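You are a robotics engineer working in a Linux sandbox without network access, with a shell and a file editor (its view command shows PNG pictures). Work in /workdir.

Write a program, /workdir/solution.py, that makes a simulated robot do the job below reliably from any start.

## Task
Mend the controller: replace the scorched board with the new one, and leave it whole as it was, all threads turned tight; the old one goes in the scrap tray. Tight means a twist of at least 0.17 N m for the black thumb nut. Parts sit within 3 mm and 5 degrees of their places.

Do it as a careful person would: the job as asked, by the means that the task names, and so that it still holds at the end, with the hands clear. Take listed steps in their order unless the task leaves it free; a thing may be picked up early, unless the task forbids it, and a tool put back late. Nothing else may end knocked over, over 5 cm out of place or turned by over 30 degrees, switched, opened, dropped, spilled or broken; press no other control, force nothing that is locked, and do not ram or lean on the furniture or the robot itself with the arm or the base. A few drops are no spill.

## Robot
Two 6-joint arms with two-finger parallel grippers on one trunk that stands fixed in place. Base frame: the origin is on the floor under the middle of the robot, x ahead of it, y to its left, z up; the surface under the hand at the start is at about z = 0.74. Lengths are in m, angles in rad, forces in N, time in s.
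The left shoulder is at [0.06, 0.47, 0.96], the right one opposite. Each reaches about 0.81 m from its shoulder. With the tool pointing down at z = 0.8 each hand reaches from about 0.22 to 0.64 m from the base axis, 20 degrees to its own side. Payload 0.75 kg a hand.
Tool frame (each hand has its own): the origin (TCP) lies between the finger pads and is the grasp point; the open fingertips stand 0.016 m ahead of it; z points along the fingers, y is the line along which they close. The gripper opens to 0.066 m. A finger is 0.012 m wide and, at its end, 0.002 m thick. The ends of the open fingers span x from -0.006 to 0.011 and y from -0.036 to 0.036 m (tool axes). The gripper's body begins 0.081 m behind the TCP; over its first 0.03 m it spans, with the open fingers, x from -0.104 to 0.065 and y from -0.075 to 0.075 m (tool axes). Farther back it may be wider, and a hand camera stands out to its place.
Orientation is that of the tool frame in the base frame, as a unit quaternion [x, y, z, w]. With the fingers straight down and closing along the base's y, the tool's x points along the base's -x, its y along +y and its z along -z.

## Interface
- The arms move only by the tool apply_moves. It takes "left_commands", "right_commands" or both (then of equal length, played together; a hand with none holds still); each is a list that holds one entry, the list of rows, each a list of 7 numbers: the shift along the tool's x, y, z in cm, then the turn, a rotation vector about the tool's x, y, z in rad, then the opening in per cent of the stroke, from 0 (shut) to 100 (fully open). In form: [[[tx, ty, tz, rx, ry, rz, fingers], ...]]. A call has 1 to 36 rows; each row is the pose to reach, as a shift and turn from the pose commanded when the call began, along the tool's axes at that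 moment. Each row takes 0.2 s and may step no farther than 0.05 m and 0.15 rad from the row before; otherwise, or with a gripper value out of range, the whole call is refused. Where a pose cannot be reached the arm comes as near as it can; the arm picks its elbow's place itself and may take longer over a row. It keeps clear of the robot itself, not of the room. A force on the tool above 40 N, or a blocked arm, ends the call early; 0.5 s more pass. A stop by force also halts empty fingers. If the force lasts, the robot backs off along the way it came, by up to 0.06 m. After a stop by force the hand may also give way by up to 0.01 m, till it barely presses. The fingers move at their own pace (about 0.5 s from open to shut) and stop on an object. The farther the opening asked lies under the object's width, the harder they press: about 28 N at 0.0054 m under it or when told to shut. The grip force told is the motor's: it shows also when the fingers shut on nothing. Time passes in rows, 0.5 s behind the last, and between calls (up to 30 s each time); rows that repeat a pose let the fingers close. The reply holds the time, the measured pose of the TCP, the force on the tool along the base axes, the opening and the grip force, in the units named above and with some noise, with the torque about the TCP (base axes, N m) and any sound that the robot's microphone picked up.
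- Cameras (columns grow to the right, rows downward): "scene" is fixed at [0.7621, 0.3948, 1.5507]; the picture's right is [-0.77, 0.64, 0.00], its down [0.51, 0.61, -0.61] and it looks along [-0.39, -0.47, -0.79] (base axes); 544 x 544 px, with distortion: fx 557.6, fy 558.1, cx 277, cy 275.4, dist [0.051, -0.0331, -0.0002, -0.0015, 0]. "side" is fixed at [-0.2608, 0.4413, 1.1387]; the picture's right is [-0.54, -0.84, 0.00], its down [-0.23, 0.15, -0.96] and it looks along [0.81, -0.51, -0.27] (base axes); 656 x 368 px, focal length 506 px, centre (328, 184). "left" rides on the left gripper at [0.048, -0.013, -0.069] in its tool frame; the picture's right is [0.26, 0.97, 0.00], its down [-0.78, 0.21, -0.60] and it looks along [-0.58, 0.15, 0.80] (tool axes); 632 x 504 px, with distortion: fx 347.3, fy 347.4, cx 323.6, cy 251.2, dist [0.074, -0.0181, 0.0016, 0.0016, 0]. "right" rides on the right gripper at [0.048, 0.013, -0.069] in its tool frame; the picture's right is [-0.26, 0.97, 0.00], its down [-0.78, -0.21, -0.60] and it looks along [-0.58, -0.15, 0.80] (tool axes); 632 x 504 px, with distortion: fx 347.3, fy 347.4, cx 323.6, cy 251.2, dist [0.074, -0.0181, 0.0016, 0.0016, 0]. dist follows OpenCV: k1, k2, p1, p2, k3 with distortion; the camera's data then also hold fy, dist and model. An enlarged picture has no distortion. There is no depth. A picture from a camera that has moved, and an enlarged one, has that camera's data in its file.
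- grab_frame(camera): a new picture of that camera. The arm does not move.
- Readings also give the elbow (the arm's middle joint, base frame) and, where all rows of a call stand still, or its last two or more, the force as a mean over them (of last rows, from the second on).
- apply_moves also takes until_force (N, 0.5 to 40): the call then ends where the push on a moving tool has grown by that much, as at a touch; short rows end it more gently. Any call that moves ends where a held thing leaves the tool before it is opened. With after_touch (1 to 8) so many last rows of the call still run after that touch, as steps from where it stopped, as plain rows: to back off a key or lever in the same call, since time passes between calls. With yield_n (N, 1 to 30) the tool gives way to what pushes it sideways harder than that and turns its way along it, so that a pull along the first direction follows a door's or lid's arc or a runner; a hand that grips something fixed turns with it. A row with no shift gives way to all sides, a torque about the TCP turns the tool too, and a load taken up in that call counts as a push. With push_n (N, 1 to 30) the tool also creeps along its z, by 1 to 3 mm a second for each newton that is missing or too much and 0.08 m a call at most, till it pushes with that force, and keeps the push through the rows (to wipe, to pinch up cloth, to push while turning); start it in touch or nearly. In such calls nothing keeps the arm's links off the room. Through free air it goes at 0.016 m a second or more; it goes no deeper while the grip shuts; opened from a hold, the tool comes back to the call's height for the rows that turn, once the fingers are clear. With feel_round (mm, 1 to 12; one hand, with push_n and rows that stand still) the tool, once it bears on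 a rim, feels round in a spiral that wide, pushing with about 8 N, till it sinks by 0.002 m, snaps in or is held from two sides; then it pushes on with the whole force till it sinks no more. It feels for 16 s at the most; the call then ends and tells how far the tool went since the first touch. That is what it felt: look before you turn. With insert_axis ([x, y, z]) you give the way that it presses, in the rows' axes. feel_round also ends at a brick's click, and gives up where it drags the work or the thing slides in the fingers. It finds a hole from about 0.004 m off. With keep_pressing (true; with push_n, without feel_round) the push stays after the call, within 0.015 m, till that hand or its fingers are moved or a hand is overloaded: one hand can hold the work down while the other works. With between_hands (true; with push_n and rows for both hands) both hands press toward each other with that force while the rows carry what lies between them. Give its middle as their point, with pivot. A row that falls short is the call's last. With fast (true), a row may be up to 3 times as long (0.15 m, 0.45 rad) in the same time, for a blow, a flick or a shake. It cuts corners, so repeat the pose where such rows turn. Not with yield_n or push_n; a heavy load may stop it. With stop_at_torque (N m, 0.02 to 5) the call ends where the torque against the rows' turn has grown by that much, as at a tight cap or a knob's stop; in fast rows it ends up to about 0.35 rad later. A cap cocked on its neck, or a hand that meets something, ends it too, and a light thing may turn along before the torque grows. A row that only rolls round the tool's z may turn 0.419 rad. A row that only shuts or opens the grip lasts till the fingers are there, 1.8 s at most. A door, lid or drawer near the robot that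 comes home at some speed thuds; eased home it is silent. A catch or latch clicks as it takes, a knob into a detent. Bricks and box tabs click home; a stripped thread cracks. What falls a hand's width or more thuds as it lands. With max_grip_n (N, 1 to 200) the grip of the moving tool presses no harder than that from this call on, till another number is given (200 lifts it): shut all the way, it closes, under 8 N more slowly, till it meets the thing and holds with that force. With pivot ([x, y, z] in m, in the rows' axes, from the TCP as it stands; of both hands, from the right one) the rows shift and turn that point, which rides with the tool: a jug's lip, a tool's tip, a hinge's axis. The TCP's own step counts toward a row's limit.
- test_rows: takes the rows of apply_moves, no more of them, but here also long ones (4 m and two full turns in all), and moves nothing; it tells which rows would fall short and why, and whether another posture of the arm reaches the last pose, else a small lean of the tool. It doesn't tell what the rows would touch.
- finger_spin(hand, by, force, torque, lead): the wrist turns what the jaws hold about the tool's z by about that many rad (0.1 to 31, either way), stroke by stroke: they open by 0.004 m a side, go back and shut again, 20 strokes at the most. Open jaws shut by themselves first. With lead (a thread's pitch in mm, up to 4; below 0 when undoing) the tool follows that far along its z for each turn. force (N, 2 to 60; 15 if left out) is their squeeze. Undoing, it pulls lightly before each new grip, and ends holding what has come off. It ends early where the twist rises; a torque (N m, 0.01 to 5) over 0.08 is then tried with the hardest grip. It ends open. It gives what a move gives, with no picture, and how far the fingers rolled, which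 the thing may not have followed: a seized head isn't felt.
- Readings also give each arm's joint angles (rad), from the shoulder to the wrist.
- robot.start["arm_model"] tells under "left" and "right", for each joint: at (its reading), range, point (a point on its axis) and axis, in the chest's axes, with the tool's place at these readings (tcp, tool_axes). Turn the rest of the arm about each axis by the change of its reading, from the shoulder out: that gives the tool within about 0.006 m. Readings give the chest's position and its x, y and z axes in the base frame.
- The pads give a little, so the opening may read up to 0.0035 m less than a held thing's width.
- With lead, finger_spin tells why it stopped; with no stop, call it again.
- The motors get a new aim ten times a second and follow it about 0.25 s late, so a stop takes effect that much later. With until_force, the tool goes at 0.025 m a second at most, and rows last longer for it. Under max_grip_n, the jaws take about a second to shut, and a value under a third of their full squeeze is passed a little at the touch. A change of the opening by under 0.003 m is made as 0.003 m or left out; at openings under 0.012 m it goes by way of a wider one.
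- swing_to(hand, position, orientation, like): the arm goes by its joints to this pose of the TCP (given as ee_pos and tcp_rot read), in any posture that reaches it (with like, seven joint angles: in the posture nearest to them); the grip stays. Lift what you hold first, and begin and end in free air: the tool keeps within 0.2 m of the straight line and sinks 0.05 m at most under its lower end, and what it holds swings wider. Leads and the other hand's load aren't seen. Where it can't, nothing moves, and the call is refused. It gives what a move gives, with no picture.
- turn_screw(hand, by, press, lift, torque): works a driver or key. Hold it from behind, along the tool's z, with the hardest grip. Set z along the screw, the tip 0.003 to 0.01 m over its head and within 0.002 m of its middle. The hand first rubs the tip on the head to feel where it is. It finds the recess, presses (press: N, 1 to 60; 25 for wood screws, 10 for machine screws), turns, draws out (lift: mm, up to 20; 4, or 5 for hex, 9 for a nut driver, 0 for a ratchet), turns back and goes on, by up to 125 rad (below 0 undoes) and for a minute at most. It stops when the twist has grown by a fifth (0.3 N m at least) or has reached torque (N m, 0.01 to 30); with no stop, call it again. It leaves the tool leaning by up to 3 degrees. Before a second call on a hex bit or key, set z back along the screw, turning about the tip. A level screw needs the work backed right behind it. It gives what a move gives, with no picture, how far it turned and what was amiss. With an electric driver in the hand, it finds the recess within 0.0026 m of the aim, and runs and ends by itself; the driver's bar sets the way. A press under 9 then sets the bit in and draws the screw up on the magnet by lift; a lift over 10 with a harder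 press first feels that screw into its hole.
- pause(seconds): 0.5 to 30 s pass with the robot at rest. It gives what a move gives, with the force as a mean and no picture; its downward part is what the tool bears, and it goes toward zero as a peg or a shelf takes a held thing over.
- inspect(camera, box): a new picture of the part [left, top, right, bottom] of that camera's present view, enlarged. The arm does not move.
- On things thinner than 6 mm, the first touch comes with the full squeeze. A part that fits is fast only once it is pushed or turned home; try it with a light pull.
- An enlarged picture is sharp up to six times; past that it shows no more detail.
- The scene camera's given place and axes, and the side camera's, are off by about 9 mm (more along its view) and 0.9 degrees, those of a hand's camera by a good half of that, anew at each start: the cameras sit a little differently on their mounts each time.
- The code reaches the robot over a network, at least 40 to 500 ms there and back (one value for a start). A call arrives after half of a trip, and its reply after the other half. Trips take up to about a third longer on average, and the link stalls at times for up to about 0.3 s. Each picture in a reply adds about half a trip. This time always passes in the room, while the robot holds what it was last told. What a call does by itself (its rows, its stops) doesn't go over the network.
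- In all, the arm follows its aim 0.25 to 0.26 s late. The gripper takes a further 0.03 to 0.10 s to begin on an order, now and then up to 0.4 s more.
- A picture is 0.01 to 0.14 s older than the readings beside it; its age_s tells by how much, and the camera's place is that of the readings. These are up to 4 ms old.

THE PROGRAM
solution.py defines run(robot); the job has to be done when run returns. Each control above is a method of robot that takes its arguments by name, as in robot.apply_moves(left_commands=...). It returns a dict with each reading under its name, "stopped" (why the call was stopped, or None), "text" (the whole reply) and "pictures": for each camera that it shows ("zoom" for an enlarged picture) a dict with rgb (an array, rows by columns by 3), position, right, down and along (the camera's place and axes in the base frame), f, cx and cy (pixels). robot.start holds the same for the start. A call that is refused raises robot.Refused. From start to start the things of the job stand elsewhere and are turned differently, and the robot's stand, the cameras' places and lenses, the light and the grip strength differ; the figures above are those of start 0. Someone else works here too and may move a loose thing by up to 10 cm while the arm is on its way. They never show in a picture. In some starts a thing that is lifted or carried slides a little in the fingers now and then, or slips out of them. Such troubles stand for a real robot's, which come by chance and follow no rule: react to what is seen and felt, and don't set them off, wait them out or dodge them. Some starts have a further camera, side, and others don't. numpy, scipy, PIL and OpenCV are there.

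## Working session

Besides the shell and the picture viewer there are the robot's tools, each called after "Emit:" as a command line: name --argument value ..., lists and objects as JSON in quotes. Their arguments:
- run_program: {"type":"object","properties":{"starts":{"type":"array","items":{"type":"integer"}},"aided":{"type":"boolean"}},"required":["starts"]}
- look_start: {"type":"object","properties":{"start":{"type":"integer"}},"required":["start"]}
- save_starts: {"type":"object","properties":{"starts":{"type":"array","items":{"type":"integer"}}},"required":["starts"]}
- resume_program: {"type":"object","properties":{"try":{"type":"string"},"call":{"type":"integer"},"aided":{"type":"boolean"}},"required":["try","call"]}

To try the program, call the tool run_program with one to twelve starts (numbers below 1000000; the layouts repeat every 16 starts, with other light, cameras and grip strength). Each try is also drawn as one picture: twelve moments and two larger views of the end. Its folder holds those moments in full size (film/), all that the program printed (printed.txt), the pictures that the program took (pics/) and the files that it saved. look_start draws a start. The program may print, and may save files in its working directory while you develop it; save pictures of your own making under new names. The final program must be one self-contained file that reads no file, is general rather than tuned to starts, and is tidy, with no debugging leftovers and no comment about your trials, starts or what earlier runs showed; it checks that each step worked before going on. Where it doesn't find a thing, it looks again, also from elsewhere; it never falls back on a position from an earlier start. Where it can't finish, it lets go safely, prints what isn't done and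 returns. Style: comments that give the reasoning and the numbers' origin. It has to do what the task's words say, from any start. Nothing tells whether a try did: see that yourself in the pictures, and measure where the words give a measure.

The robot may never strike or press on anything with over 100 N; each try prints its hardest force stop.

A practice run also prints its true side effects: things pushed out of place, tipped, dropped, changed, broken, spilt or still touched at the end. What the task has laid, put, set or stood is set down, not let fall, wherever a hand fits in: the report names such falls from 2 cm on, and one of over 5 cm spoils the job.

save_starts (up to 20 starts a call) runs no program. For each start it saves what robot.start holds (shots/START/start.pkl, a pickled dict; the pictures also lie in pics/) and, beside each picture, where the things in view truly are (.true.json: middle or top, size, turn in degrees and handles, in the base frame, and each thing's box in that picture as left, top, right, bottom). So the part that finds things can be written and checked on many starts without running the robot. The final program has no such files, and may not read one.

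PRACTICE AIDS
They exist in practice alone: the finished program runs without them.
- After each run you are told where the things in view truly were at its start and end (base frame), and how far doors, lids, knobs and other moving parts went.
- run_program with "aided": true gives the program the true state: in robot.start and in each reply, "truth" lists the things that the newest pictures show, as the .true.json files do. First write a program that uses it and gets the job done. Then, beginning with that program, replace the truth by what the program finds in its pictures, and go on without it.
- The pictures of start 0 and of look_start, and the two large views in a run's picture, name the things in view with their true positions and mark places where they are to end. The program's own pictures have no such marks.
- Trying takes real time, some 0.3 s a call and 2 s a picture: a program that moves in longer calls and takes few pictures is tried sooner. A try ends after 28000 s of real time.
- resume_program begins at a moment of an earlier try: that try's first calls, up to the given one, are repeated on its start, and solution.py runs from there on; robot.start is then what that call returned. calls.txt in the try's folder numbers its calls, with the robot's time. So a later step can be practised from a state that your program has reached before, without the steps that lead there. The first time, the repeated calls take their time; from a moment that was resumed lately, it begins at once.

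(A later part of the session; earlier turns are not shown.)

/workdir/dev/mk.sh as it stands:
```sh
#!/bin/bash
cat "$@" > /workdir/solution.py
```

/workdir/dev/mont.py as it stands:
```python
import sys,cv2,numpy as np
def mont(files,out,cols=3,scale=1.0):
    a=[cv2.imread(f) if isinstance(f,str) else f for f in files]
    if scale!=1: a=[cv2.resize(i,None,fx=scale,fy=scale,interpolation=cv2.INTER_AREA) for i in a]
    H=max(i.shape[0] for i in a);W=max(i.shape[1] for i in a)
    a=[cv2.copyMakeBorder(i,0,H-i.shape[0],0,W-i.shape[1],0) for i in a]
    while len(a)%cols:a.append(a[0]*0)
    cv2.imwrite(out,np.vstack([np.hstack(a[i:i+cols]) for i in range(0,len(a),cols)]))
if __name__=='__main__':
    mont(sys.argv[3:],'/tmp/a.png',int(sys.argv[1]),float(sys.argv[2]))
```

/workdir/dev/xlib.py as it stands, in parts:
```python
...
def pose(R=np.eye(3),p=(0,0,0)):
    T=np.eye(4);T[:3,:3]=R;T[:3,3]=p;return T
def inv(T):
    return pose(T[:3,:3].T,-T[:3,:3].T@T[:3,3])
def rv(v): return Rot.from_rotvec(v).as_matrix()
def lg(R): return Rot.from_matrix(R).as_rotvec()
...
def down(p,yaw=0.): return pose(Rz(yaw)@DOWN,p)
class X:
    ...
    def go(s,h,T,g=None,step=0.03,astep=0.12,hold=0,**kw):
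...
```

View /tmp/a.png

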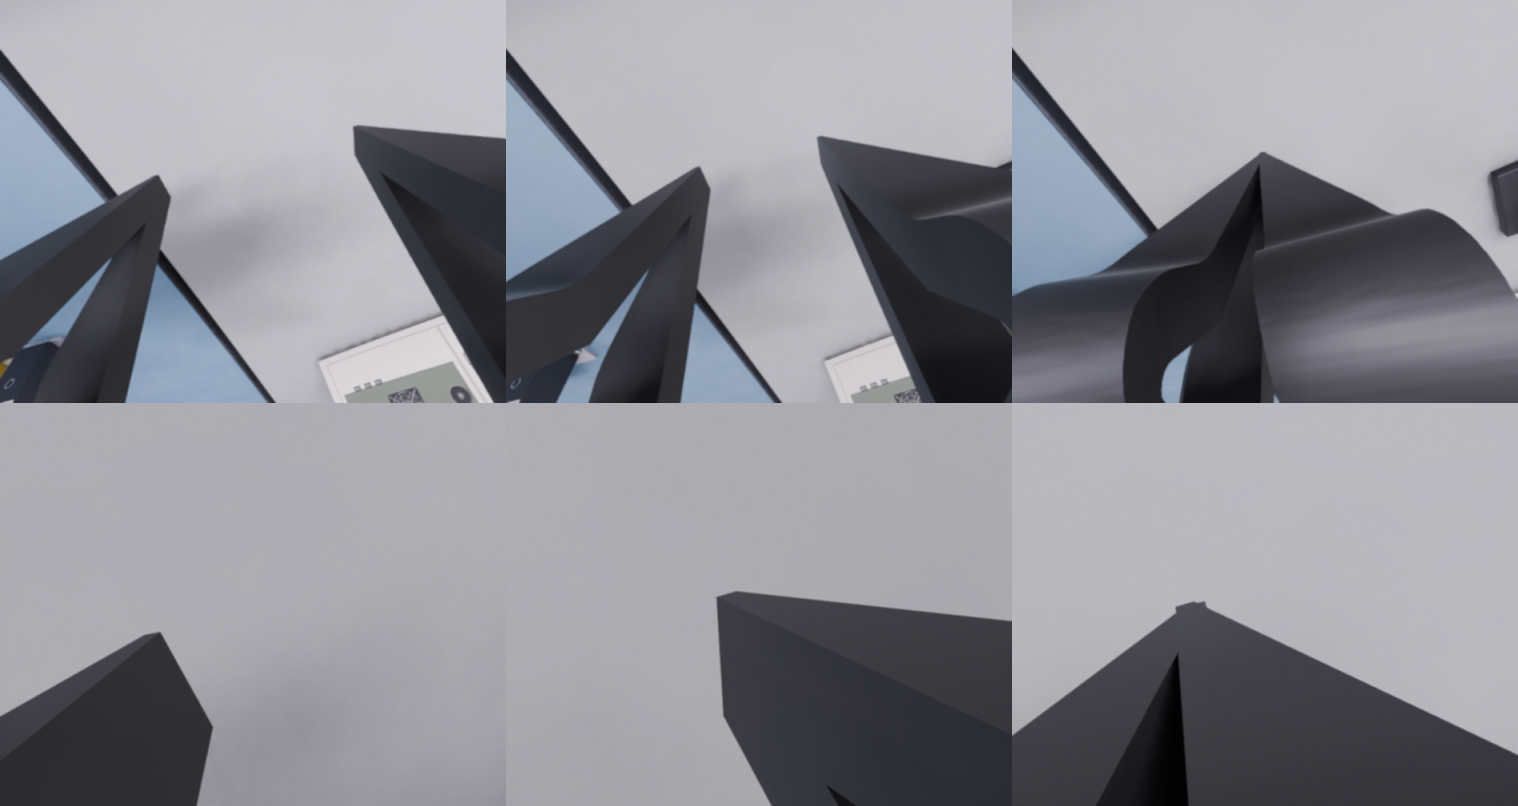

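```bash
cd /workdir/runs/004_start1; python3 /workdir/dev/mont.py 3 0.8 v0.png v1.png v2.png v3.png v4.png v5.png
cat > /workdir/dev/kin.py <<'E'
from xlib import *
class Kin:
    def __init__(s,start,h):
        m=start['arm_model'][h];k=[0,1,3,4,5,6];s.k=k
        s.at=np.array(m['at'])[k];s.pt=np.array(m['point'])[k]+start['chest position'];s.ax=np.array(m['axis'])[k];s.ax/=np.linalg.norm(s.ax,axis=1)[:,None]
        s.rng=np.array(m['range'])[k]
        U,_,V=np.linalg.svd(np.array(m['tool_axes']).T)
        s.T0=pose(U@V,np.array(m['tcp'])+start['chest position'])
    def fk(s,q,jac=False):
        T=np.eye(4);A=[];P=[]
        for a,p,d in zip(s.ax,s.pt,q-s.at):
            A.append(T[:3,:3]@a);P.append(T[:3,:3]@p+T[:3,3])
            R=rv(a*d);T=T@pose(R,p-R@p)
        T=T@s.T0
        if jac:
            A=np.array(A);P=np.array(P)
            return T,np.vstack([np.cross(A,T[:3,3]-P).T,A.T])
        return T
    def ik(s,T,q):
        q=q.copy()
        for i in range(50):
            M,J=s.fk(q,True);e=np.r_[T[:3,3]-M[:3,3],lg(T[:3,:3]@M[:3,:3].T)]
            if np.abs(e).max()<1e-7:break
            d=np.linalg.solve(J.T@J+1e-6*np.eye(6),J.T@e);q+=d/max(1,np.abs(d).max()/0.3)
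        return q
E
cd /workdir/dev; python3 -c "
from kin import *
import glob
st=pickle.load(open('../shots/1/start.pkl','rb'));K=Kin(st,'right')
for f in sorted(glob.glob('../runs/004_start1/v*.pkl')):
    p=pickle.load(open(f,'rb'));r=p['read']
    q=np.array(r['right_joint angles'])[K.k];T=K.fk(q)
    M=pose(Rot.from_quat(r['right_tcp_rot']).as_matrix(),r['right_ee_pos'])
    C=pose(np.array([p['right'],p['down'],p['along']]).T,p['position'])
    print((T[:3,3]-M[:3,3])*1e3,np.degrees(lg(T[:3,:3]@M[:3,:3].T)),(inv(M)@C)[:3,3],np.degrees(lg((inv(M)@C)[:3,:3])))
print(K.fk(np.zeros(6)))
for i in range(16):
    st=pickle.load(open(f'../shots/{i}/start.pkl','rb'));K=Kin(st,'right');p=st['pictures']['right']
    M=pose(Rot.from_quat(st['right_tcp_rot']).as_matrix(),st['right_ee_pos'])
    C=pose(np.array([p['right'],p['down'],p['along']]).T,p['position'])
    print(i,K.fk(np.zeros(6))[:3,3],(inv(M)@C)[:3,3],np.degrees(lg((inv(M)@C)[:3,:3])),p['f'],p['rgb'].shape,st['pictures']['scene']['f'],st['pictures']['side']['position'])
"
```

```text
[-0.2679 -0.5554 -0.7751] [-0.1104  0.029  -0.0289] [ 0.048   0.0125 -0.0689] [-25.5652 -33.3753 100.7983]
[-0.6219 -0.4669 -0.782 ] [-0.118   0.1027  0.1052] [ 0.0487  0.0121 -0.0692] [-25.4847 -33.2444 100.7202]
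[ 0.2338 -0.2788 -0.0733] [-0.0773 -0.0144  0.0517] [ 0.0484  0.0122 -0.0696] [-25.5487 -33.2958 100.7262]
[ 0.0045 -0.2968 -0.6841] [0.0167 0.0567 0.0521] [ 0.0483  0.0125 -0.0695] [-25.6069 -33.2644 100.751 ]
[ 0.2754 -0.5253 -0.4249] [-0.0396 -0.0199  0.0303] [ 0.0481  0.0122 -0.0691] [-25.5933 -33.3263 100.702 ]
[ 0.1513 -0.5051  0.1112] [-0.0917 -0.0599  0.0262] [ 0.0474  0.0119 -0.0693] [-25.6708 -33.5097 100.6526]
[-0.188   0.2048  0.2316] [ 0.0504  0.0252 -0.0053] [ 0.0478  0.0133 -0.0694] [-25.7609 -33.2762 100.7908]
[[ 1.     -0.0008 -0.0007  0.1195]
 [ 0.0008  1.      0.     -0.4702]
 [ 0.0007 -0.      1.      1.7597]
 [ 0.      0.      0.      1.    ]]
0 [ 0.1194 -0.4701  1.7596] [ 0.0471  0.0125 -0.0694] [-25.6624 -33.3511 100.9398] 347.3 (504, 632, 3) 557.6 [-0.2608  0.4413  1.1387]
1 [ 0.1195 -0.4702  1.7597] [ 0.0479  0.0122 -0.0692] [-25.4526 -33.3529 100.7546] 347.3 (504, 632, 3) 726.9 [ 0.1641 -1.2015  1.1089]
2 [ 0.1196 -0.47    1.7597] [ 0.0476  0.0126 -0.0689] [-25.6223 -33.3167 100.7349] 347.3 (504, 632, 3) 552.6 [ 0.1298 -0.7002  1.2007]
3 [ 0.1194 -0.4698  1.7597] [ 0.0475  0.0131 -0.0696] [-25.7032 -33.3608 100.744 ] 347.3 (504, 632, 3) 566.4 [ 0.449  -0.8081  1.1988]
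4 [ 0.1195 -0.47    1.7596] [ 0.048   0.0134 -0.0694] [-25.5603 -33.325  100.8335] 347.3 (504, 632, 3) 584.9 [0.0134 0.7575 1.2036]
5 [ 0.1194 -0.4701  1.7599] [ 0.0472  0.013  -0.0692] [-25.7323 -33.4416 100.7296] 347.3 (504, 632, 3) 608.6 [0.0472 0.7391 1.2235]
6 [ 0.1194 -0.4698  1.7598] [ 0.0478  0.0138 -0.0692] [-25.6409 -33.4144 100.8064] 347.3 (504, 632, 3) 726.9 [ 0.2811 -0.8171  1.2068]
7 [ 0.1195 -0.47    1.7597] [ 0.0474  0.0132 -0.0694] [-25.6589 -33.3081 100.8924] 347.3 (504, 632, 3) 511.6 [-0.1146 -0.3891  1.1073]
8 [ 0.1195 -0.4699  1.7599] [ 0.0479  0.013  -0.0695] [-25.6775 -33.2889 100.7992] 347.3 (504, 632, 3) 726.9 [-0.2331  0.5578  1.118 ]
9 [ 0.1193 -0.47    1.7599] [ 0.0483  0.0129 -0.0693] [-25.6847 -33.3635 100.672 ] 347.3 (504, 632, 3) 611.6 [ 0.1028 -0.8124  1.1113]
10 [ 0.1195 -0.47    1.7598] [ 0.0471  0.0127 -0.0692] [-25.7034 -33.5472 100.7708] 347.3 (504, 632, 3) 619.1 [0.1893 0.8322 1.1333]
11 [ 0.1193 -0.47    1.7601] [ 0.0473  0.0131 -0.0692] [-25.6126 -33.3602 100.746 ] 347.3 (504, 632, 3) 622.6 [-0.0745 -1.0592  1.287 ]
12 [ 0.1193 -0.4699  1.7597] [ 0.0476  0.0121 -0.0693] [-25.6143 -33.2932 100.7654] 347.3 (504, 632, 3) 726.9 [ 0.048  -0.7753  1.0833]
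13 [ 0.1198 -0.4701  1.7598] [ 0.0486  0.013  -0.0694] [-25.6897 -33.3984 100.7525] 347.3 (504, 632, 3) 523.5 [-0.039  -1.1233  1.2247]
14 [ 0.1196 -0.47    1.7597] [ 0.0483  0.0132 -0.0693] [-25.749  -33.3168 100.8232] 347.3 (504, 632, 3) 726.9 [0.141  0.6467 1.0489]
15 [ 0.1194 -0.4701  1.7596] [ 0.0472  0.0131 -0.0694] [-25.5133 -33.285  100.8945] 347.3 (504, 632, 3) 723.9 [-0.0814 -0.7786  1.2717]
```

View /tmp/a.png

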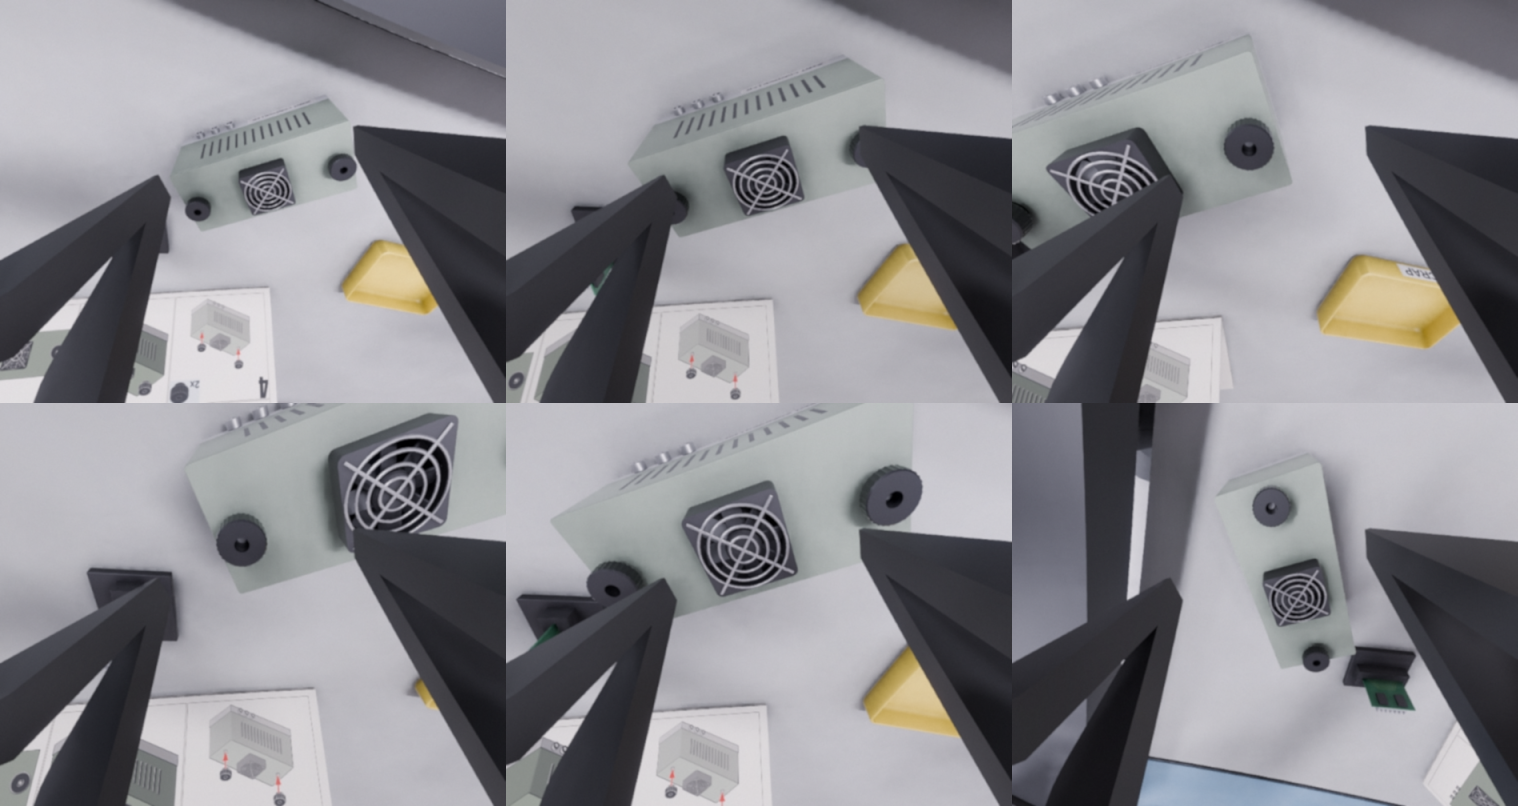

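```bash
cd /workdir/dev; sed -n '2,$p' kin.py > kin_body.py; cat > e2.py <<'E'
def run(robot):
    x=X(robot);rng=np.random.default_rng(1);log=[]
    for h,o,sg in (('right','left',-1),('left','right',1)):
        x.go(o,down([0.33,-sg*0.40,1.02]))
        K=Kin(robot.start,h)
        for c in ([0.30,sg*0.30,0.92],[0.35,sg*0.1,0.92],[0.42,sg*0.03,0.92]):
            x.go(h,down(c));q=K.ik(x.cmd[h],np.array(x.r[h+'_joint angles'])[K.k]);q0=q.copy()
            for i in range(22):
                dq=rng.choice([-1,1],6)*rng.choice([0.004,0.015,0.03],6)
                qn=q0+dq
                x.go(h,K.fk(qn),hold=0)
                log.append((h,qn,x.r,0))
                if i%4==0:
                    x.r=robot.pause(seconds=3);log.append((h,qn,x.r,1))
    pickle.dump((log,{k:v for k,v in robot.start.items() if k!='pictures'}),open('log.pkl','wb'))
E
./mk.sh xlib.py kin_body.py e2.py
```

```text
(no output)
```

Emit:
run_program --starts '[1,13,24]' --aided true

```text
start 1: the program ran to its end; ended at 252 s after 176 calls; force stops 0; side effects: none; picture: runs/005_start1/film.png
truly, at the start (base frame, m): controller base middle [0.309, -0.042, 0.78], turned -54.0 degrees; fan hood middle [0.309, -0.042, 0.791], turned -54.0 degrees; board middle [0.463, -0.153, 0.773], turned -77.0 degrees; black thumb nut middle [0.272, 0.009, 0.821], turned -54.0 degrees; black thumb nut middle [0.345, -0.093, 0.821], turned -54.0 degrees; scrap top [0.445, 0.23, 0.744], turned -90.0 degrees; card rest middle [0.462, -0.149, 0.751], turned -77.0 degrees; scrap tray middle [0.445, 0.23, 0.754], turned -90.0 degrees; controller leaflet middle [0.685, -0.123, 0.873], turned -72.0 degrees
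truly, at the end (base frame, m): controller base middle [0.309, -0.042, 0.78], turned -54.0 degrees; fan hood middle [0.309, -0.042, 0.791], turned -54.0 degrees; board middle [0.463, -0.153, 0.773], turned -77.0 degrees; black thumb nut middle [0.272, 0.009, 0.821], turned -54.0 degrees; black thumb nut middle [0.345, -0.093, 0.821], turned -54.0 degrees; scrap top [0.445, 0.23, 0.744], turned -90.0 degrees; card rest middle [0.462, -0.149, 0.751], turned -77.0 degrees; scrap tray middle [0.445, 0.23, 0.754], turned -90.0 degrees; controller leaflet middle [0.685, -0.123, 0.873], turned -72.0 degrees
truly, parts that move: mailer right inner wall turns from 90 (shut) to 0 (open) degrees: 0 at the start, 0 to 0 on the way, 0 at the end

start 13: the program ran to its end; ended at 258 s after 176 calls; force stops 0; side effects: none; picture: runs/005_start13/film.png
truly, at the start (base frame, m): controller base middle [0.325, -0.208, 0.78], turned -88.0 degrees; fan hood middle [0.325, -0.208, 0.791], turned -88.0 degrees; board middle [0.422, -0.299, 0.773], turned -120.0 degrees; black thumb nut middle [0.323, -0.145, 0.821], turned -88.0 degrees; black thumb nut middle [0.327, -0.271, 0.821], turned -88.0 degrees; scrap top [0.491, 0.013, 0.744], turned 62.0 degrees; label middle [0.443, 0.5, 0.815], turned -90.0 degrees; label feeder middle [0.476, 0.5, 0.777], turned -90.0 degrees; mailer right inner wall middle [0.357, 0.653, 0.741], turned to 0.0 degrees (shut 90.0, open 0.0); mailer right wall top middle [0.357, 0.693, 0.741], turned to 0.0 degrees (shut 90.0, open 0.0); card rest middle [0.424, -0.296, 0.751], turned -120.0 degrees; mailer right outer wall middle [0.357, 0.734, 0.741], turned to -0.0 degrees (shut 90.0, open 0.0); mailer right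 back ear middle [0.46, 0.745, 0.741], turned to 0.0 degrees (shut 90.0, open 0.0); mailer right front ear middle [0.255, 0.745, 0.741], turned to -0.0 degrees (shut 90.0, open 0.0); mailer right lid wing middle [0.564, 0.754, 0.741], turned to 0.0 degrees (shut 90.0, open 0.0)
truly, at the end (base frame, m): controller base middle [0.325, -0.208, 0.78], turned -88.0 degrees; fan hood middle [0.325, -0.208, 0.791], turned -88.0 degrees; board middle [0.422, -0.299, 0.773], turned -120.0 degrees; black thumb nut middle [0.323, -0.145, 0.821], turned -88.0 degrees; black thumb nut middle [0.327, -0.271, 0.821], turned -88.0 degrees; scrap top [0.491, 0.013, 0.744], turned 62.0 degrees; scrap tray middle [0.491, 0.013, 0.754], turned 62.0 degrees; card rest middle [0.424, -0.296, 0.751], turned -120.0 degrees; controller leaflet middle [0.724, -0.05, 0.873], turned -95.0 degrees
truly, parts that move: mailer right inner wall turns from 90 (shut) to 0 (open) degrees: 0 at the start, 0 to 0 on the way, 0 at the end; mailer right wall top turns from 90 (shut) to 0 (open) degrees: 0 at the start, 0 to 0 on the way, 0 at the end; mailer right outer wall turns from 90 (shut) to 0 (open) degrees: -0 at the start, -0 to -0 on the way, -0 at the end; mailer right back ear turns from 90 (shut) to 0 (open) degrees: 0 at the start, 0 to 0 on the way, 0 at the end; mailer right front ear turns from 90 (shut) to 0 (open) degrees: -0 at the start, -0 to -0 on the way, -0 at the end; mailer right lid wing turns from 90 (shut) to 0 (open) degrees: 0 at the start, 0 to 0 on the way, 0 at the end

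start 24: the program ran to its end; ended at 256 s after 176 calls; force stops 0; side effects: none; picture: runs/005_start24/film.png
truly, at the start (base frame, m): controller base middle [0.304, -0.069, 0.78], turned -102.0 degrees; fan hood middle [0.304, -0.069, 0.791], turned -102.0 degrees; board middle [0.427, -0.151, 0.773], turned -113.0 degrees; black thumb nut middle [0.317, -0.007, 0.821], turned -102.0 degrees; black thumb nut middle [0.29, -0.131, 0.821], turned -102.0 degrees; scrap top [0.492, 0.115, 0.744], turned 155.0 degrees; scrap tray middle [0.492, 0.115, 0.754], turned 155.0 degrees; card rest middle [0.429, -0.147, 0.751], turned -113.0 degrees; controller leaflet middle [0.743, -0.027, 0.873], turned -85.0 degrees
truly, at the end (base frame, m): controller base middle [0.304, -0.069, 0.78], turned -102.0 degrees; fan hood middle [0.304, -0.069, 0.791], turned -102.0 degrees; board middle [0.427, -0.151, 0.773], turned -113.0 degrees; black thumb nut middle [0.317, -0.007, 0.821], turned -102.0 degrees; black thumb nut middle [0.29, -0.131, 0.821], turned -102.0 degrees; scrap top [0.492, 0.115, 0.744], turned 155.0 degrees; scrap tray middle [0.492, 0.115, 0.754], turned 155.0 degrees; card rest middle [0.429, -0.147, 0.751], turned -113.0 degrees; controller leaflet middle [0.743, -0.027, 0.873], turned -85.0 degrees
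truly, parts that move: mailer right inner wall turns from 90 (shut) to 0 (open) degrees: 0 at the start, 0 to 0 on the way, 0 at the end
```

```bash
cd /workdir/dev; python3 -c "import matplotlib; print(matplotlib.__version__)"; cat > an1.py <<'E'
from kin import *
for s in (1,13,24):
    log,st=pickle.load(open(f'../runs/005_start{s}/log.pkl','rb'))
    for h in ('right','left'):
        K=Kin(st,h);U=[];Tq=[];DQ=[];P=[];Q=[];qp=None
        for hh,qc,r,pz in log:
            if hh!=h:continue
            M=pose(Rot.from_quat(r[h+'_tcp_rot']).as_matrix(),r[h+'_ee_pos'])
            q=np.array(r[h+'_joint angles'])[K.k]
            T,J=K.fk(q,True)
            U.append(qc-q);Tq.append(J.T@np.r_[r[h+'_contact_force'],r[h+'_moment']]);DQ.append(q-qp if qp is not None else q*0);qp=q;P.append(pz);Q.append(q)
        U,Tq,DQ,P,Q=map(np.array,(U,Tq,DQ,P,Q))
        print(s,h)
        for j in range(6):
            A=np.c_[U[:,j],np.ones(len(U))];c,*_=np.linalg.lstsq(A,Tq[:,j],rcond=None)
            res=Tq[:,j]-A@c
            m=(P==0)
            up=U[m&(DQ[:,j]>0.004),j];dn=U[m&(DQ[:,j]<-0.004),j]
            print(' j',j,'k %.1f b %.2f res %.3f'%(-c[0],c[1],res.std()),'up %.4f+-%.4f dn %.4f+-%.4f'%(up.mean(),up.std(),dn.mean(),dn.std()),'n',len(up),len(dn),'creep3s %.4f'%np.abs(DQ[P==1,j]).mean())
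        pickle.dump((U,Tq,DQ,P,Q),open(f'/tmp/d{s}{h}.pkl','wb'))
E
python3 an1.py
```

```text
1 right
 j 0 k 16.1 b -0.04 res 0.256 up 0.0039+-0.0022 dn -0.0026+-0.0016 n 24 23 creep3s 0.0012
 j 1 k 10.3 b -0.01 res 0.569 up -0.0013+-0.0196 dn -0.0270+-0.0096 n 13 12 creep3s 0.0019
 j 2 k 31.4 b 0.06 res 1.047 up 0.0089+-0.0053 dn 0.0019+-0.0121 n 27 29 creep3s 0.0029
 j 3 k 0.6 b -0.01 res 0.105 up 0.0037+-0.0037 dn -0.0028+-0.0035 n 28 30 creep3s 0.0013
 j 4 k 15.4 b -0.22 res 0.811 up 0.0015+-0.0078 dn -0.0081+-0.0059 n 27 27 creep3s 0.0026
 j 5 k 1.4 b 0.00 res 0.020 up 0.0041+-0.0041 dn -0.0031+-0.0030 n 25 26 creep3s 0.0004
1 left
 j 0 k -12.1 b 0.05 res 0.233 up 0.0031+-0.0019 dn -0.0024+-0.0019 n 28 27 creep3s 0.0008
 j 1 k 12.6 b 0.08 res 0.552 up 0.0093+-0.0101 dn -0.0244+-0.0079 n 12 7 creep3s 0.0017
 j 2 k 50.9 b 0.14 res 0.958 up 0.0077+-0.0075 dn -0.0027+-0.0082 n 25 24 creep3s 0.0022
 j 3 k 3.7 b 0.03 res 0.096 up 0.0033+-0.0049 dn -0.0040+-0.0041 n 27 31 creep3s 0.0020
 j 4 k 11.7 b -0.02 res 0.755 up 0.0038+-0.0062 dn -0.0031+-0.0056 n 30 28 creep3s 0.0020
 j 5 k 1.2 b 0.00 res 0.022 up 0.0026+-0.0036 dn -0.0035+-0.0040 n 27 30 creep3s 0.0009
13 right
 j 0 k 17.2 b -0.03 res 0.238 up 0.0005+-0.0026 dn -0.0052+-0.0029 n 26 24 creep3s 0.0011
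 j 1 k 8.3 b 0.00 res 0.627 up 0.0005+-0.0098 dn -0.0347+-0.0137 n 14 16 creep3s 0.0017
 j 2 k 35.7 b 0.08 res 1.024 up 0.0105+-0.0067 dn 0.0014+-0.0128 n 25 31 creep3s 0.0033
 j 3 k 0.2 b 0.01 res 0.100 up 0.0122+-0.0027 dn 0.0061+-0.0029 n 28 30 creep3s 0.0016
 j 4 k 14.6 b -0.21 res 0.802 up 0.0012+-0.0057 dn -0.0079+-0.0065 n 29 27 creep3s 0.0018
 j 5 k 1.7 b -0.00 res 0.023 up 0.0006+-0.0039 dn -0.0067+-0.0048 n 27 25 creep3s 0.0008
13 left
 j 0 k 16.1 b 0.04 res 0.239 up 0.0018+-0.0024 dn -0.0059+-0.0025 n 28 25 creep3s 0.0015
 j 1 k 11.7 b -0.01 res 0.689 up 0.0009+-0.0085 dn -0.0261+-0.0113 n 11 13 creep3s 0.0013
 j 2 k 39.8 b 0.18 res 1.135 up 0.0096+-0.0067 dn 0.0014+-0.0113 n 22 25 creep3s 0.0031
 j 3 k 9.1 b 0.15 res 0.113 up 0.0173+-0.0026 dn 0.0086+-0.0026 n 26 31 creep3s 0.0011
 j 4 k 22.8 b -0.15 res 0.827 up -0.0009+-0.0071 dn -0.0079+-0.0062 n 29 26 creep3s 0.0017
 j 5 k 0.6 b -0.00 res 0.023 up 0.0003+-0.0043 dn -0.0063+-0.0047 n 27 31 creep3s 0.0012
24 right
 j 0 k 9.3 b -0.02 res 0.226 up 0.0030+-0.0023 dn -0.0035+-0.0020 n 25 24 creep3s 0.0012
 j 1 k 13.1 b -0.05 res 0.644 up 0.0061+-0.0087 dn -0.0359+-0.0126 n 10 13 creep3s 0.0018
 j 2 k 24.1 b 0.11 res 1.143 up 0.0128+-0.0087 dn 0.0032+-0.0159 n 26 27 creep3s 0.0029
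 j 3 k 3.0 b 0.01 res 0.101 up 0.0070+-0.0029 dn 0.0008+-0.0031 n 27 28 creep3s 0.0009
 j 4 k 25.2 b -0.18 res 0.819 up -0.0000+-0.0088 dn -0.0061+-0.0055 n 28 25 creep3s 0.0012
 j 5 k 1.2 b -0.01 res 0.023 up 0.0005+-0.0028 dn -0.0065+-0.0024 n 26 24 creep3s 0.0003
24 left
 j 0 k 8.4 b -0.02 res 0.229 up 0.0047+-0.0026 dn -0.0016+-0.0018 n 27 26 creep3s 0.0017
 j 1 k 13.0 b 0.09 res 0.680 up 0.0099+-0.0079 dn -0.0209+-0.0105 n 12 11 creep3s 0.0013
 j 2 k 52.5 b 0.25 res 1.093 up 0.0084+-0.0074 dn -0.0017+-0.0111 n 23 26 creep3s 0.0037
 j 3 k 4.0 b -0.03 res 0.097 up 0.0007+-0.0039 dn -0.0076+-0.0037 n 27 30 creep3s 0.0018
 j 4 k 21.1 b -0.00 res 0.838 up 0.0032+-0.0063 dn -0.0077+-0.0066 n 26 23 creep3s 0.0018
 j 5 k 1.3 b 0.01 res 0.020 up 0.0066+-0.0039 dn -0.0006+-0.0039 n 25 30 creep3s 0.0013Traceback (most recent call last):
  File "<string>", line 1, in <module>
    import matplotlib; print(matplotlib.__version__)
    ^^^^^^^^^^^^^^^^^
ModuleNotFoundError: No module named 'matplotlib'
```

```bash
cd /workdir/dev; python3 -c "
from kin import *
log,st=pickle.load(open('../runs/005_start24/log.pkl','rb'))
K=Kin(st,'right');qp=None;qcp=None
for i,(hh,qc,r,pz) in enumerate(log[:84]):
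    h=hh
    q=np.array(r[h+'_joint angles'])[K.k]
    if qp is not None and (i<20 or 60<i<84): print(i,pz,'dc',((qc-qcp)*1e3).round().astype(int),'dq',((q-qp)*1e3).round().astype(int),'u',((qc-q)*1e3).round().astype(int),r[h+'_contact_force'],r[h+'_moment'])
    qp=q;qcp=qc
"
```

```text
1 1 dc [0 0 0 0 0 0] dq [-2  2  2  0 -2  0] u [-4 13  5  4 -1 -7] [-0.3, -0.8, 2.0] [-0.03, 0.08, -0.03]
2 0 dc [ 26 -26 -34 -34  60  30] dq [ 17   0 -19 -28  54  23] u [  5 -13 -10  -2   5   0] [-0.6, -0.2, -2.1] [0.08, -0.04, 0.03]
3 0 dc [  8 -19   0  34 -45 -30] dq [  7 -14  -2  30 -35 -24] u [  6 -18  -8   2  -5  -6] [-0.1, -0.4, -1.7] [-0.07, 0.08, 0.0]
4 0 dc [  0  11  45 -19  11  45] dq [  4  -2  31 -16  -1  38] u [ 2 -5  6 -1  7  1] [2.6, 0.3, 0.5] [0.04, -0.04, 0.02]
5 0 dc [ 26   8 -45  19   0   0] dq [ 23   0 -27  16   5   4] u [  5   3 -12   2   2  -3] [-2.1, -1.0, -1.4] [-0.04, -0.01, 0.03]
6 1 dc [0 0 0 0 0 0] dq [ 1  0 -4  0  0  0] u [ 4  3 -8  2  2 -3] [-1.5, -0.6, -0.7] [-0.05, -0.02, 0.04]
7 0 dc [-45  26  15 -19 -26   0] dq [-36  16  -2 -16 -19   0] u [-5 13  9 -1 -5 -3] [0.3, -0.5, 2.9] [-0.02, 0.1, 0.04]
8 0 dc [  0 -34  30  30  60 -60] dq [ -4  -3  32  28  47 -58] u [ -1 -18   7   1   8  -5] [3.0, 2.7, -0.9] [0.03, -0.09, -0.03]
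9 0 dc [  0  19  15 -30 -60  60] dq [  0   0  12 -23 -46  49] u [-1  1 10 -6 -6  6] [0.2, 0.9, 1.2] [-0.09, 0.11, 0.0]
10 0 dc [-15 -45   0  19  15   0] dq [ -9 -26   7   6  -1   9] u [ -7 -18   3   7  10  -3] [4.0, 2.8, -0.4] [0.06, -0.09, 0.03]
11 1 dc [0 0 0 0 0 0] dq [-1 -4  2  1  1  0] u [ -6 -14   1   6   9  -3] [2.4, 2.1, -1.1] [0.01, -0.05, 0.01]
12 0 dc [  0   0 -60 -34  11 -15] dq [ -2   0 -47 -28  14  -7] u [ -4 -14 -12   0   6 -11] [-0.1, -0.3, -3.0] [0.12, -0.08, 0.0]
13 0 dc [ 34   0  45   0  34 -11] dq [ 28  -2  24  -3  32 -14] u [  2 -12   9   3   8  -8] [3.5, 1.4, -1.2] [0.07, -0.06, -0.03]
14 0 dc [-34   0  15  34 -26  11] dq [-28   2  12  33 -14   1] u [ -4 -14  12   4  -4   2] [2.4, 1.8, 0.8] [-0.08, 0.07, 0.04]
15 0 dc [  0  34 -15 -34  11  15] dq [ -5  12   0 -23   2  13] u [ 1  8 -3 -7  5  4] [-3.0, -1.8, -0.3] [0.07, -0.07, -0.02]
16 1 dc [0 0 0 0 0 0] dq [ 0  0  0 -3  1  0] u [ 1  8 -3 -4  4  4] [-0.5, -0.4, 1.5] [0.04, 0.0, 0.0]
17 0 dc [ 34   0 -45  60 -45 -26] dq [ 35   0 -38  50 -40 -13] u [  0   8 -10   6  -1  -9] [-3.0, -2.1, -0.3] [-0.13, 0.08, -0.01]
18 0 dc [ 11   0  26 -45  60   0] dq [  8   0  10 -34  49  -5] u [ 3  8  6 -5 10 -4] [1.9, -0.2, 1.7] [0.05, -0.06, -0.02]
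19 0 dc [-30   0  19  11 -15 -19] dq [-19   0  18   3  -5 -16] u [-8  8  7  3  0 -7] [1.4, 1.2, 1.8] [-0.08, 0.09, 0.0]
61 0 dc [-45 -26 -15 -26  19   0] dq [-38   2  -2 -21  14  -5] u [ -2 -33  18   2 -10  -3] [-4.0, -3.9, -1.9] [0.15, -0.05, 0.02]
62 1 dc [0 0 0 0 0 0] dq [ 0  0 -3 -1  2  0] u [ -2 -33  21   3 -12  -3] [-1.8, -2.3, -2.1] [0.06, -0.04, -0.01]
63 0 dc [  0  26   0   0 -19  26] dq [  0   0   0  -2 -18  21] u [ -2  -7  21   5 -13   2] [-1.5, -2.4, 1.2] [-0.06, 0.12, 0.0]
64 0 dc [ 60 -45 -30  11 -15  19] dq [ 54  -2 -46   9  -2  23] u [  4 -50  37   7 -26  -2] [-2.6, -3.7, -2.1] [0.07, -0.12, 0.02]
65 0 dc [-45  19   0 -30  60   0] dq [-38   2   7 -26  46   0] u [ -3 -33  30   3 -12  -2] [0.0, 1.3, -1.2] [0.15, 0.0, 0.02]
66 0 dc [ 45  26   0   0 -26 -30] dq [ 38  -2  25  -4 -35 -25] u [ 4 -5  5  7 -3 -7] [-2.9, -5.0, -0.8] [0.07, -0.07, -0.01]
67 1 dc [0 0 0 0 0 0] dq [  0   2 -11   2   7   0] u [  4  -7  16   5 -10  -7] [-5.3, -7.0, -1.4] [0.09, -0.06, 0.0]
68 0 dc [-60 -34 -15 -15   0  11] dq [-54   1 -14 -12   2   0] u [ -2 -42  15   2 -12   4] [-1.2, -2.0, -2.2] [0.13, -0.01, 0.0]
69 0 dc [26  0 15 26 -8  8] dq [21  0  9 21 -9 14] u [  3 -42  21   7 -11  -2] [7.9, 8.9, 1.2] [-0.13, 0.04, 0.05]
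70 0 dc [  0   0  19   8 -11  26] dq [ 2 -1  9  3 -7 23] u [  1 -41  31  12 -15   1] [5.3, 6.2, -0.2] [-0.07, 0.0, 0.03]
71 0 dc [-11  34  26  -8  19 -15] dq [-7  0 33  0 12 -7] u [-3 -7 24  4 -8 -7] [1.9, 3.0, 1.2] [0.07, -0.03, 0.0]
72 1 dc [0 0 0 0 0 0] dq [-2  1  5  0  0  0] u [-1 -8 19  4 -8 -7] [-1.0, 0.2, 0.4] [0.06, 0.01, -0.05]
73 0 dc [  0 -45 -26 -11 -19 -30] dq [  0  -5 -17  -9 -16 -32] u [ -1 -48  10   2 -11  -5] [3.8, 5.0, 0.0] [-0.08, 0.14, -0.04]
74 0 dc [ 45 -15  -8  30  45  11] dq [ 42 -14  -7  23  39   4] u [  2 -49   9   9  -5   2] [1.5, 2.0, -2.6] [0.07, -0.1, 0.01]
75 0 dc [-45  15 -26 -30 -26   0] dq [-40   2 -37 -26 -11   3] u [ -3 -36  20   5 -20  -1] [-0.5, -0.6, -0.6] [-0.11, 0.06, 0.0]
76 0 dc [ 19  45  34 -15  -8  19] dq [ 12  10  37 -12 -22  13] u [ 4 -1 17  2 -6  5] [-2.4, -1.4, 0.2] [0.1, -0.02, 0.02]
77 1 dc [0 0 0 0 0 0] dq [0 4 0 0 1 0] u [ 4 -5 17  2 -7  5] [-2.8, -4.6, -0.1] [0.09, -0.03, 0.01]
78 0 dc [ -8 -45 -34  15 -11 -45] dq [  0   2 -46  10   2 -32] u [ -4 -52  29   7 -20  -8] [-2.0, -2.3, -3.0] [0.06, -0.08, 0.02]
79 0 dc [ 8  0  0 11 19 60] dq [ 2 -4  9 11  2 46] u [  2 -48  20   7  -3   6] [6.7, 7.9, -0.1] [0.03, -0.06, 0.03]
80 0 dc [ -8  45  45  34   0 -60] dq [ -4   0  46  34   5 -49] u [-2 -3 19  7 -8 -5] [2.0, 1.9, 2.2] [-0.12, 0.06, 0.01]
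81 0 dc [  0 -45  15 -34  11  26] dq [  0  -3  20 -29   5  19] u [ -2 -45  14   2  -2   2] [7.4, 8.5, 0.1] [0.0, 0.07, -0.01]
82 1 dc [0 0 0 0 0 0] dq [-2 -2  0  0  0  0] u [  0 -43  14   2  -2   2] [3.8, 3.7, -0.4] [0.05, -0.02, -0.01]
83 0 dc [-26 -15 -60  19   0   0] dq [-21  -9 -55  12   7   3] u [ -5 -49   9   9  -9  -1] [0.2, -0.2, -3.1] [0.01, -0.08, -0.04]
```

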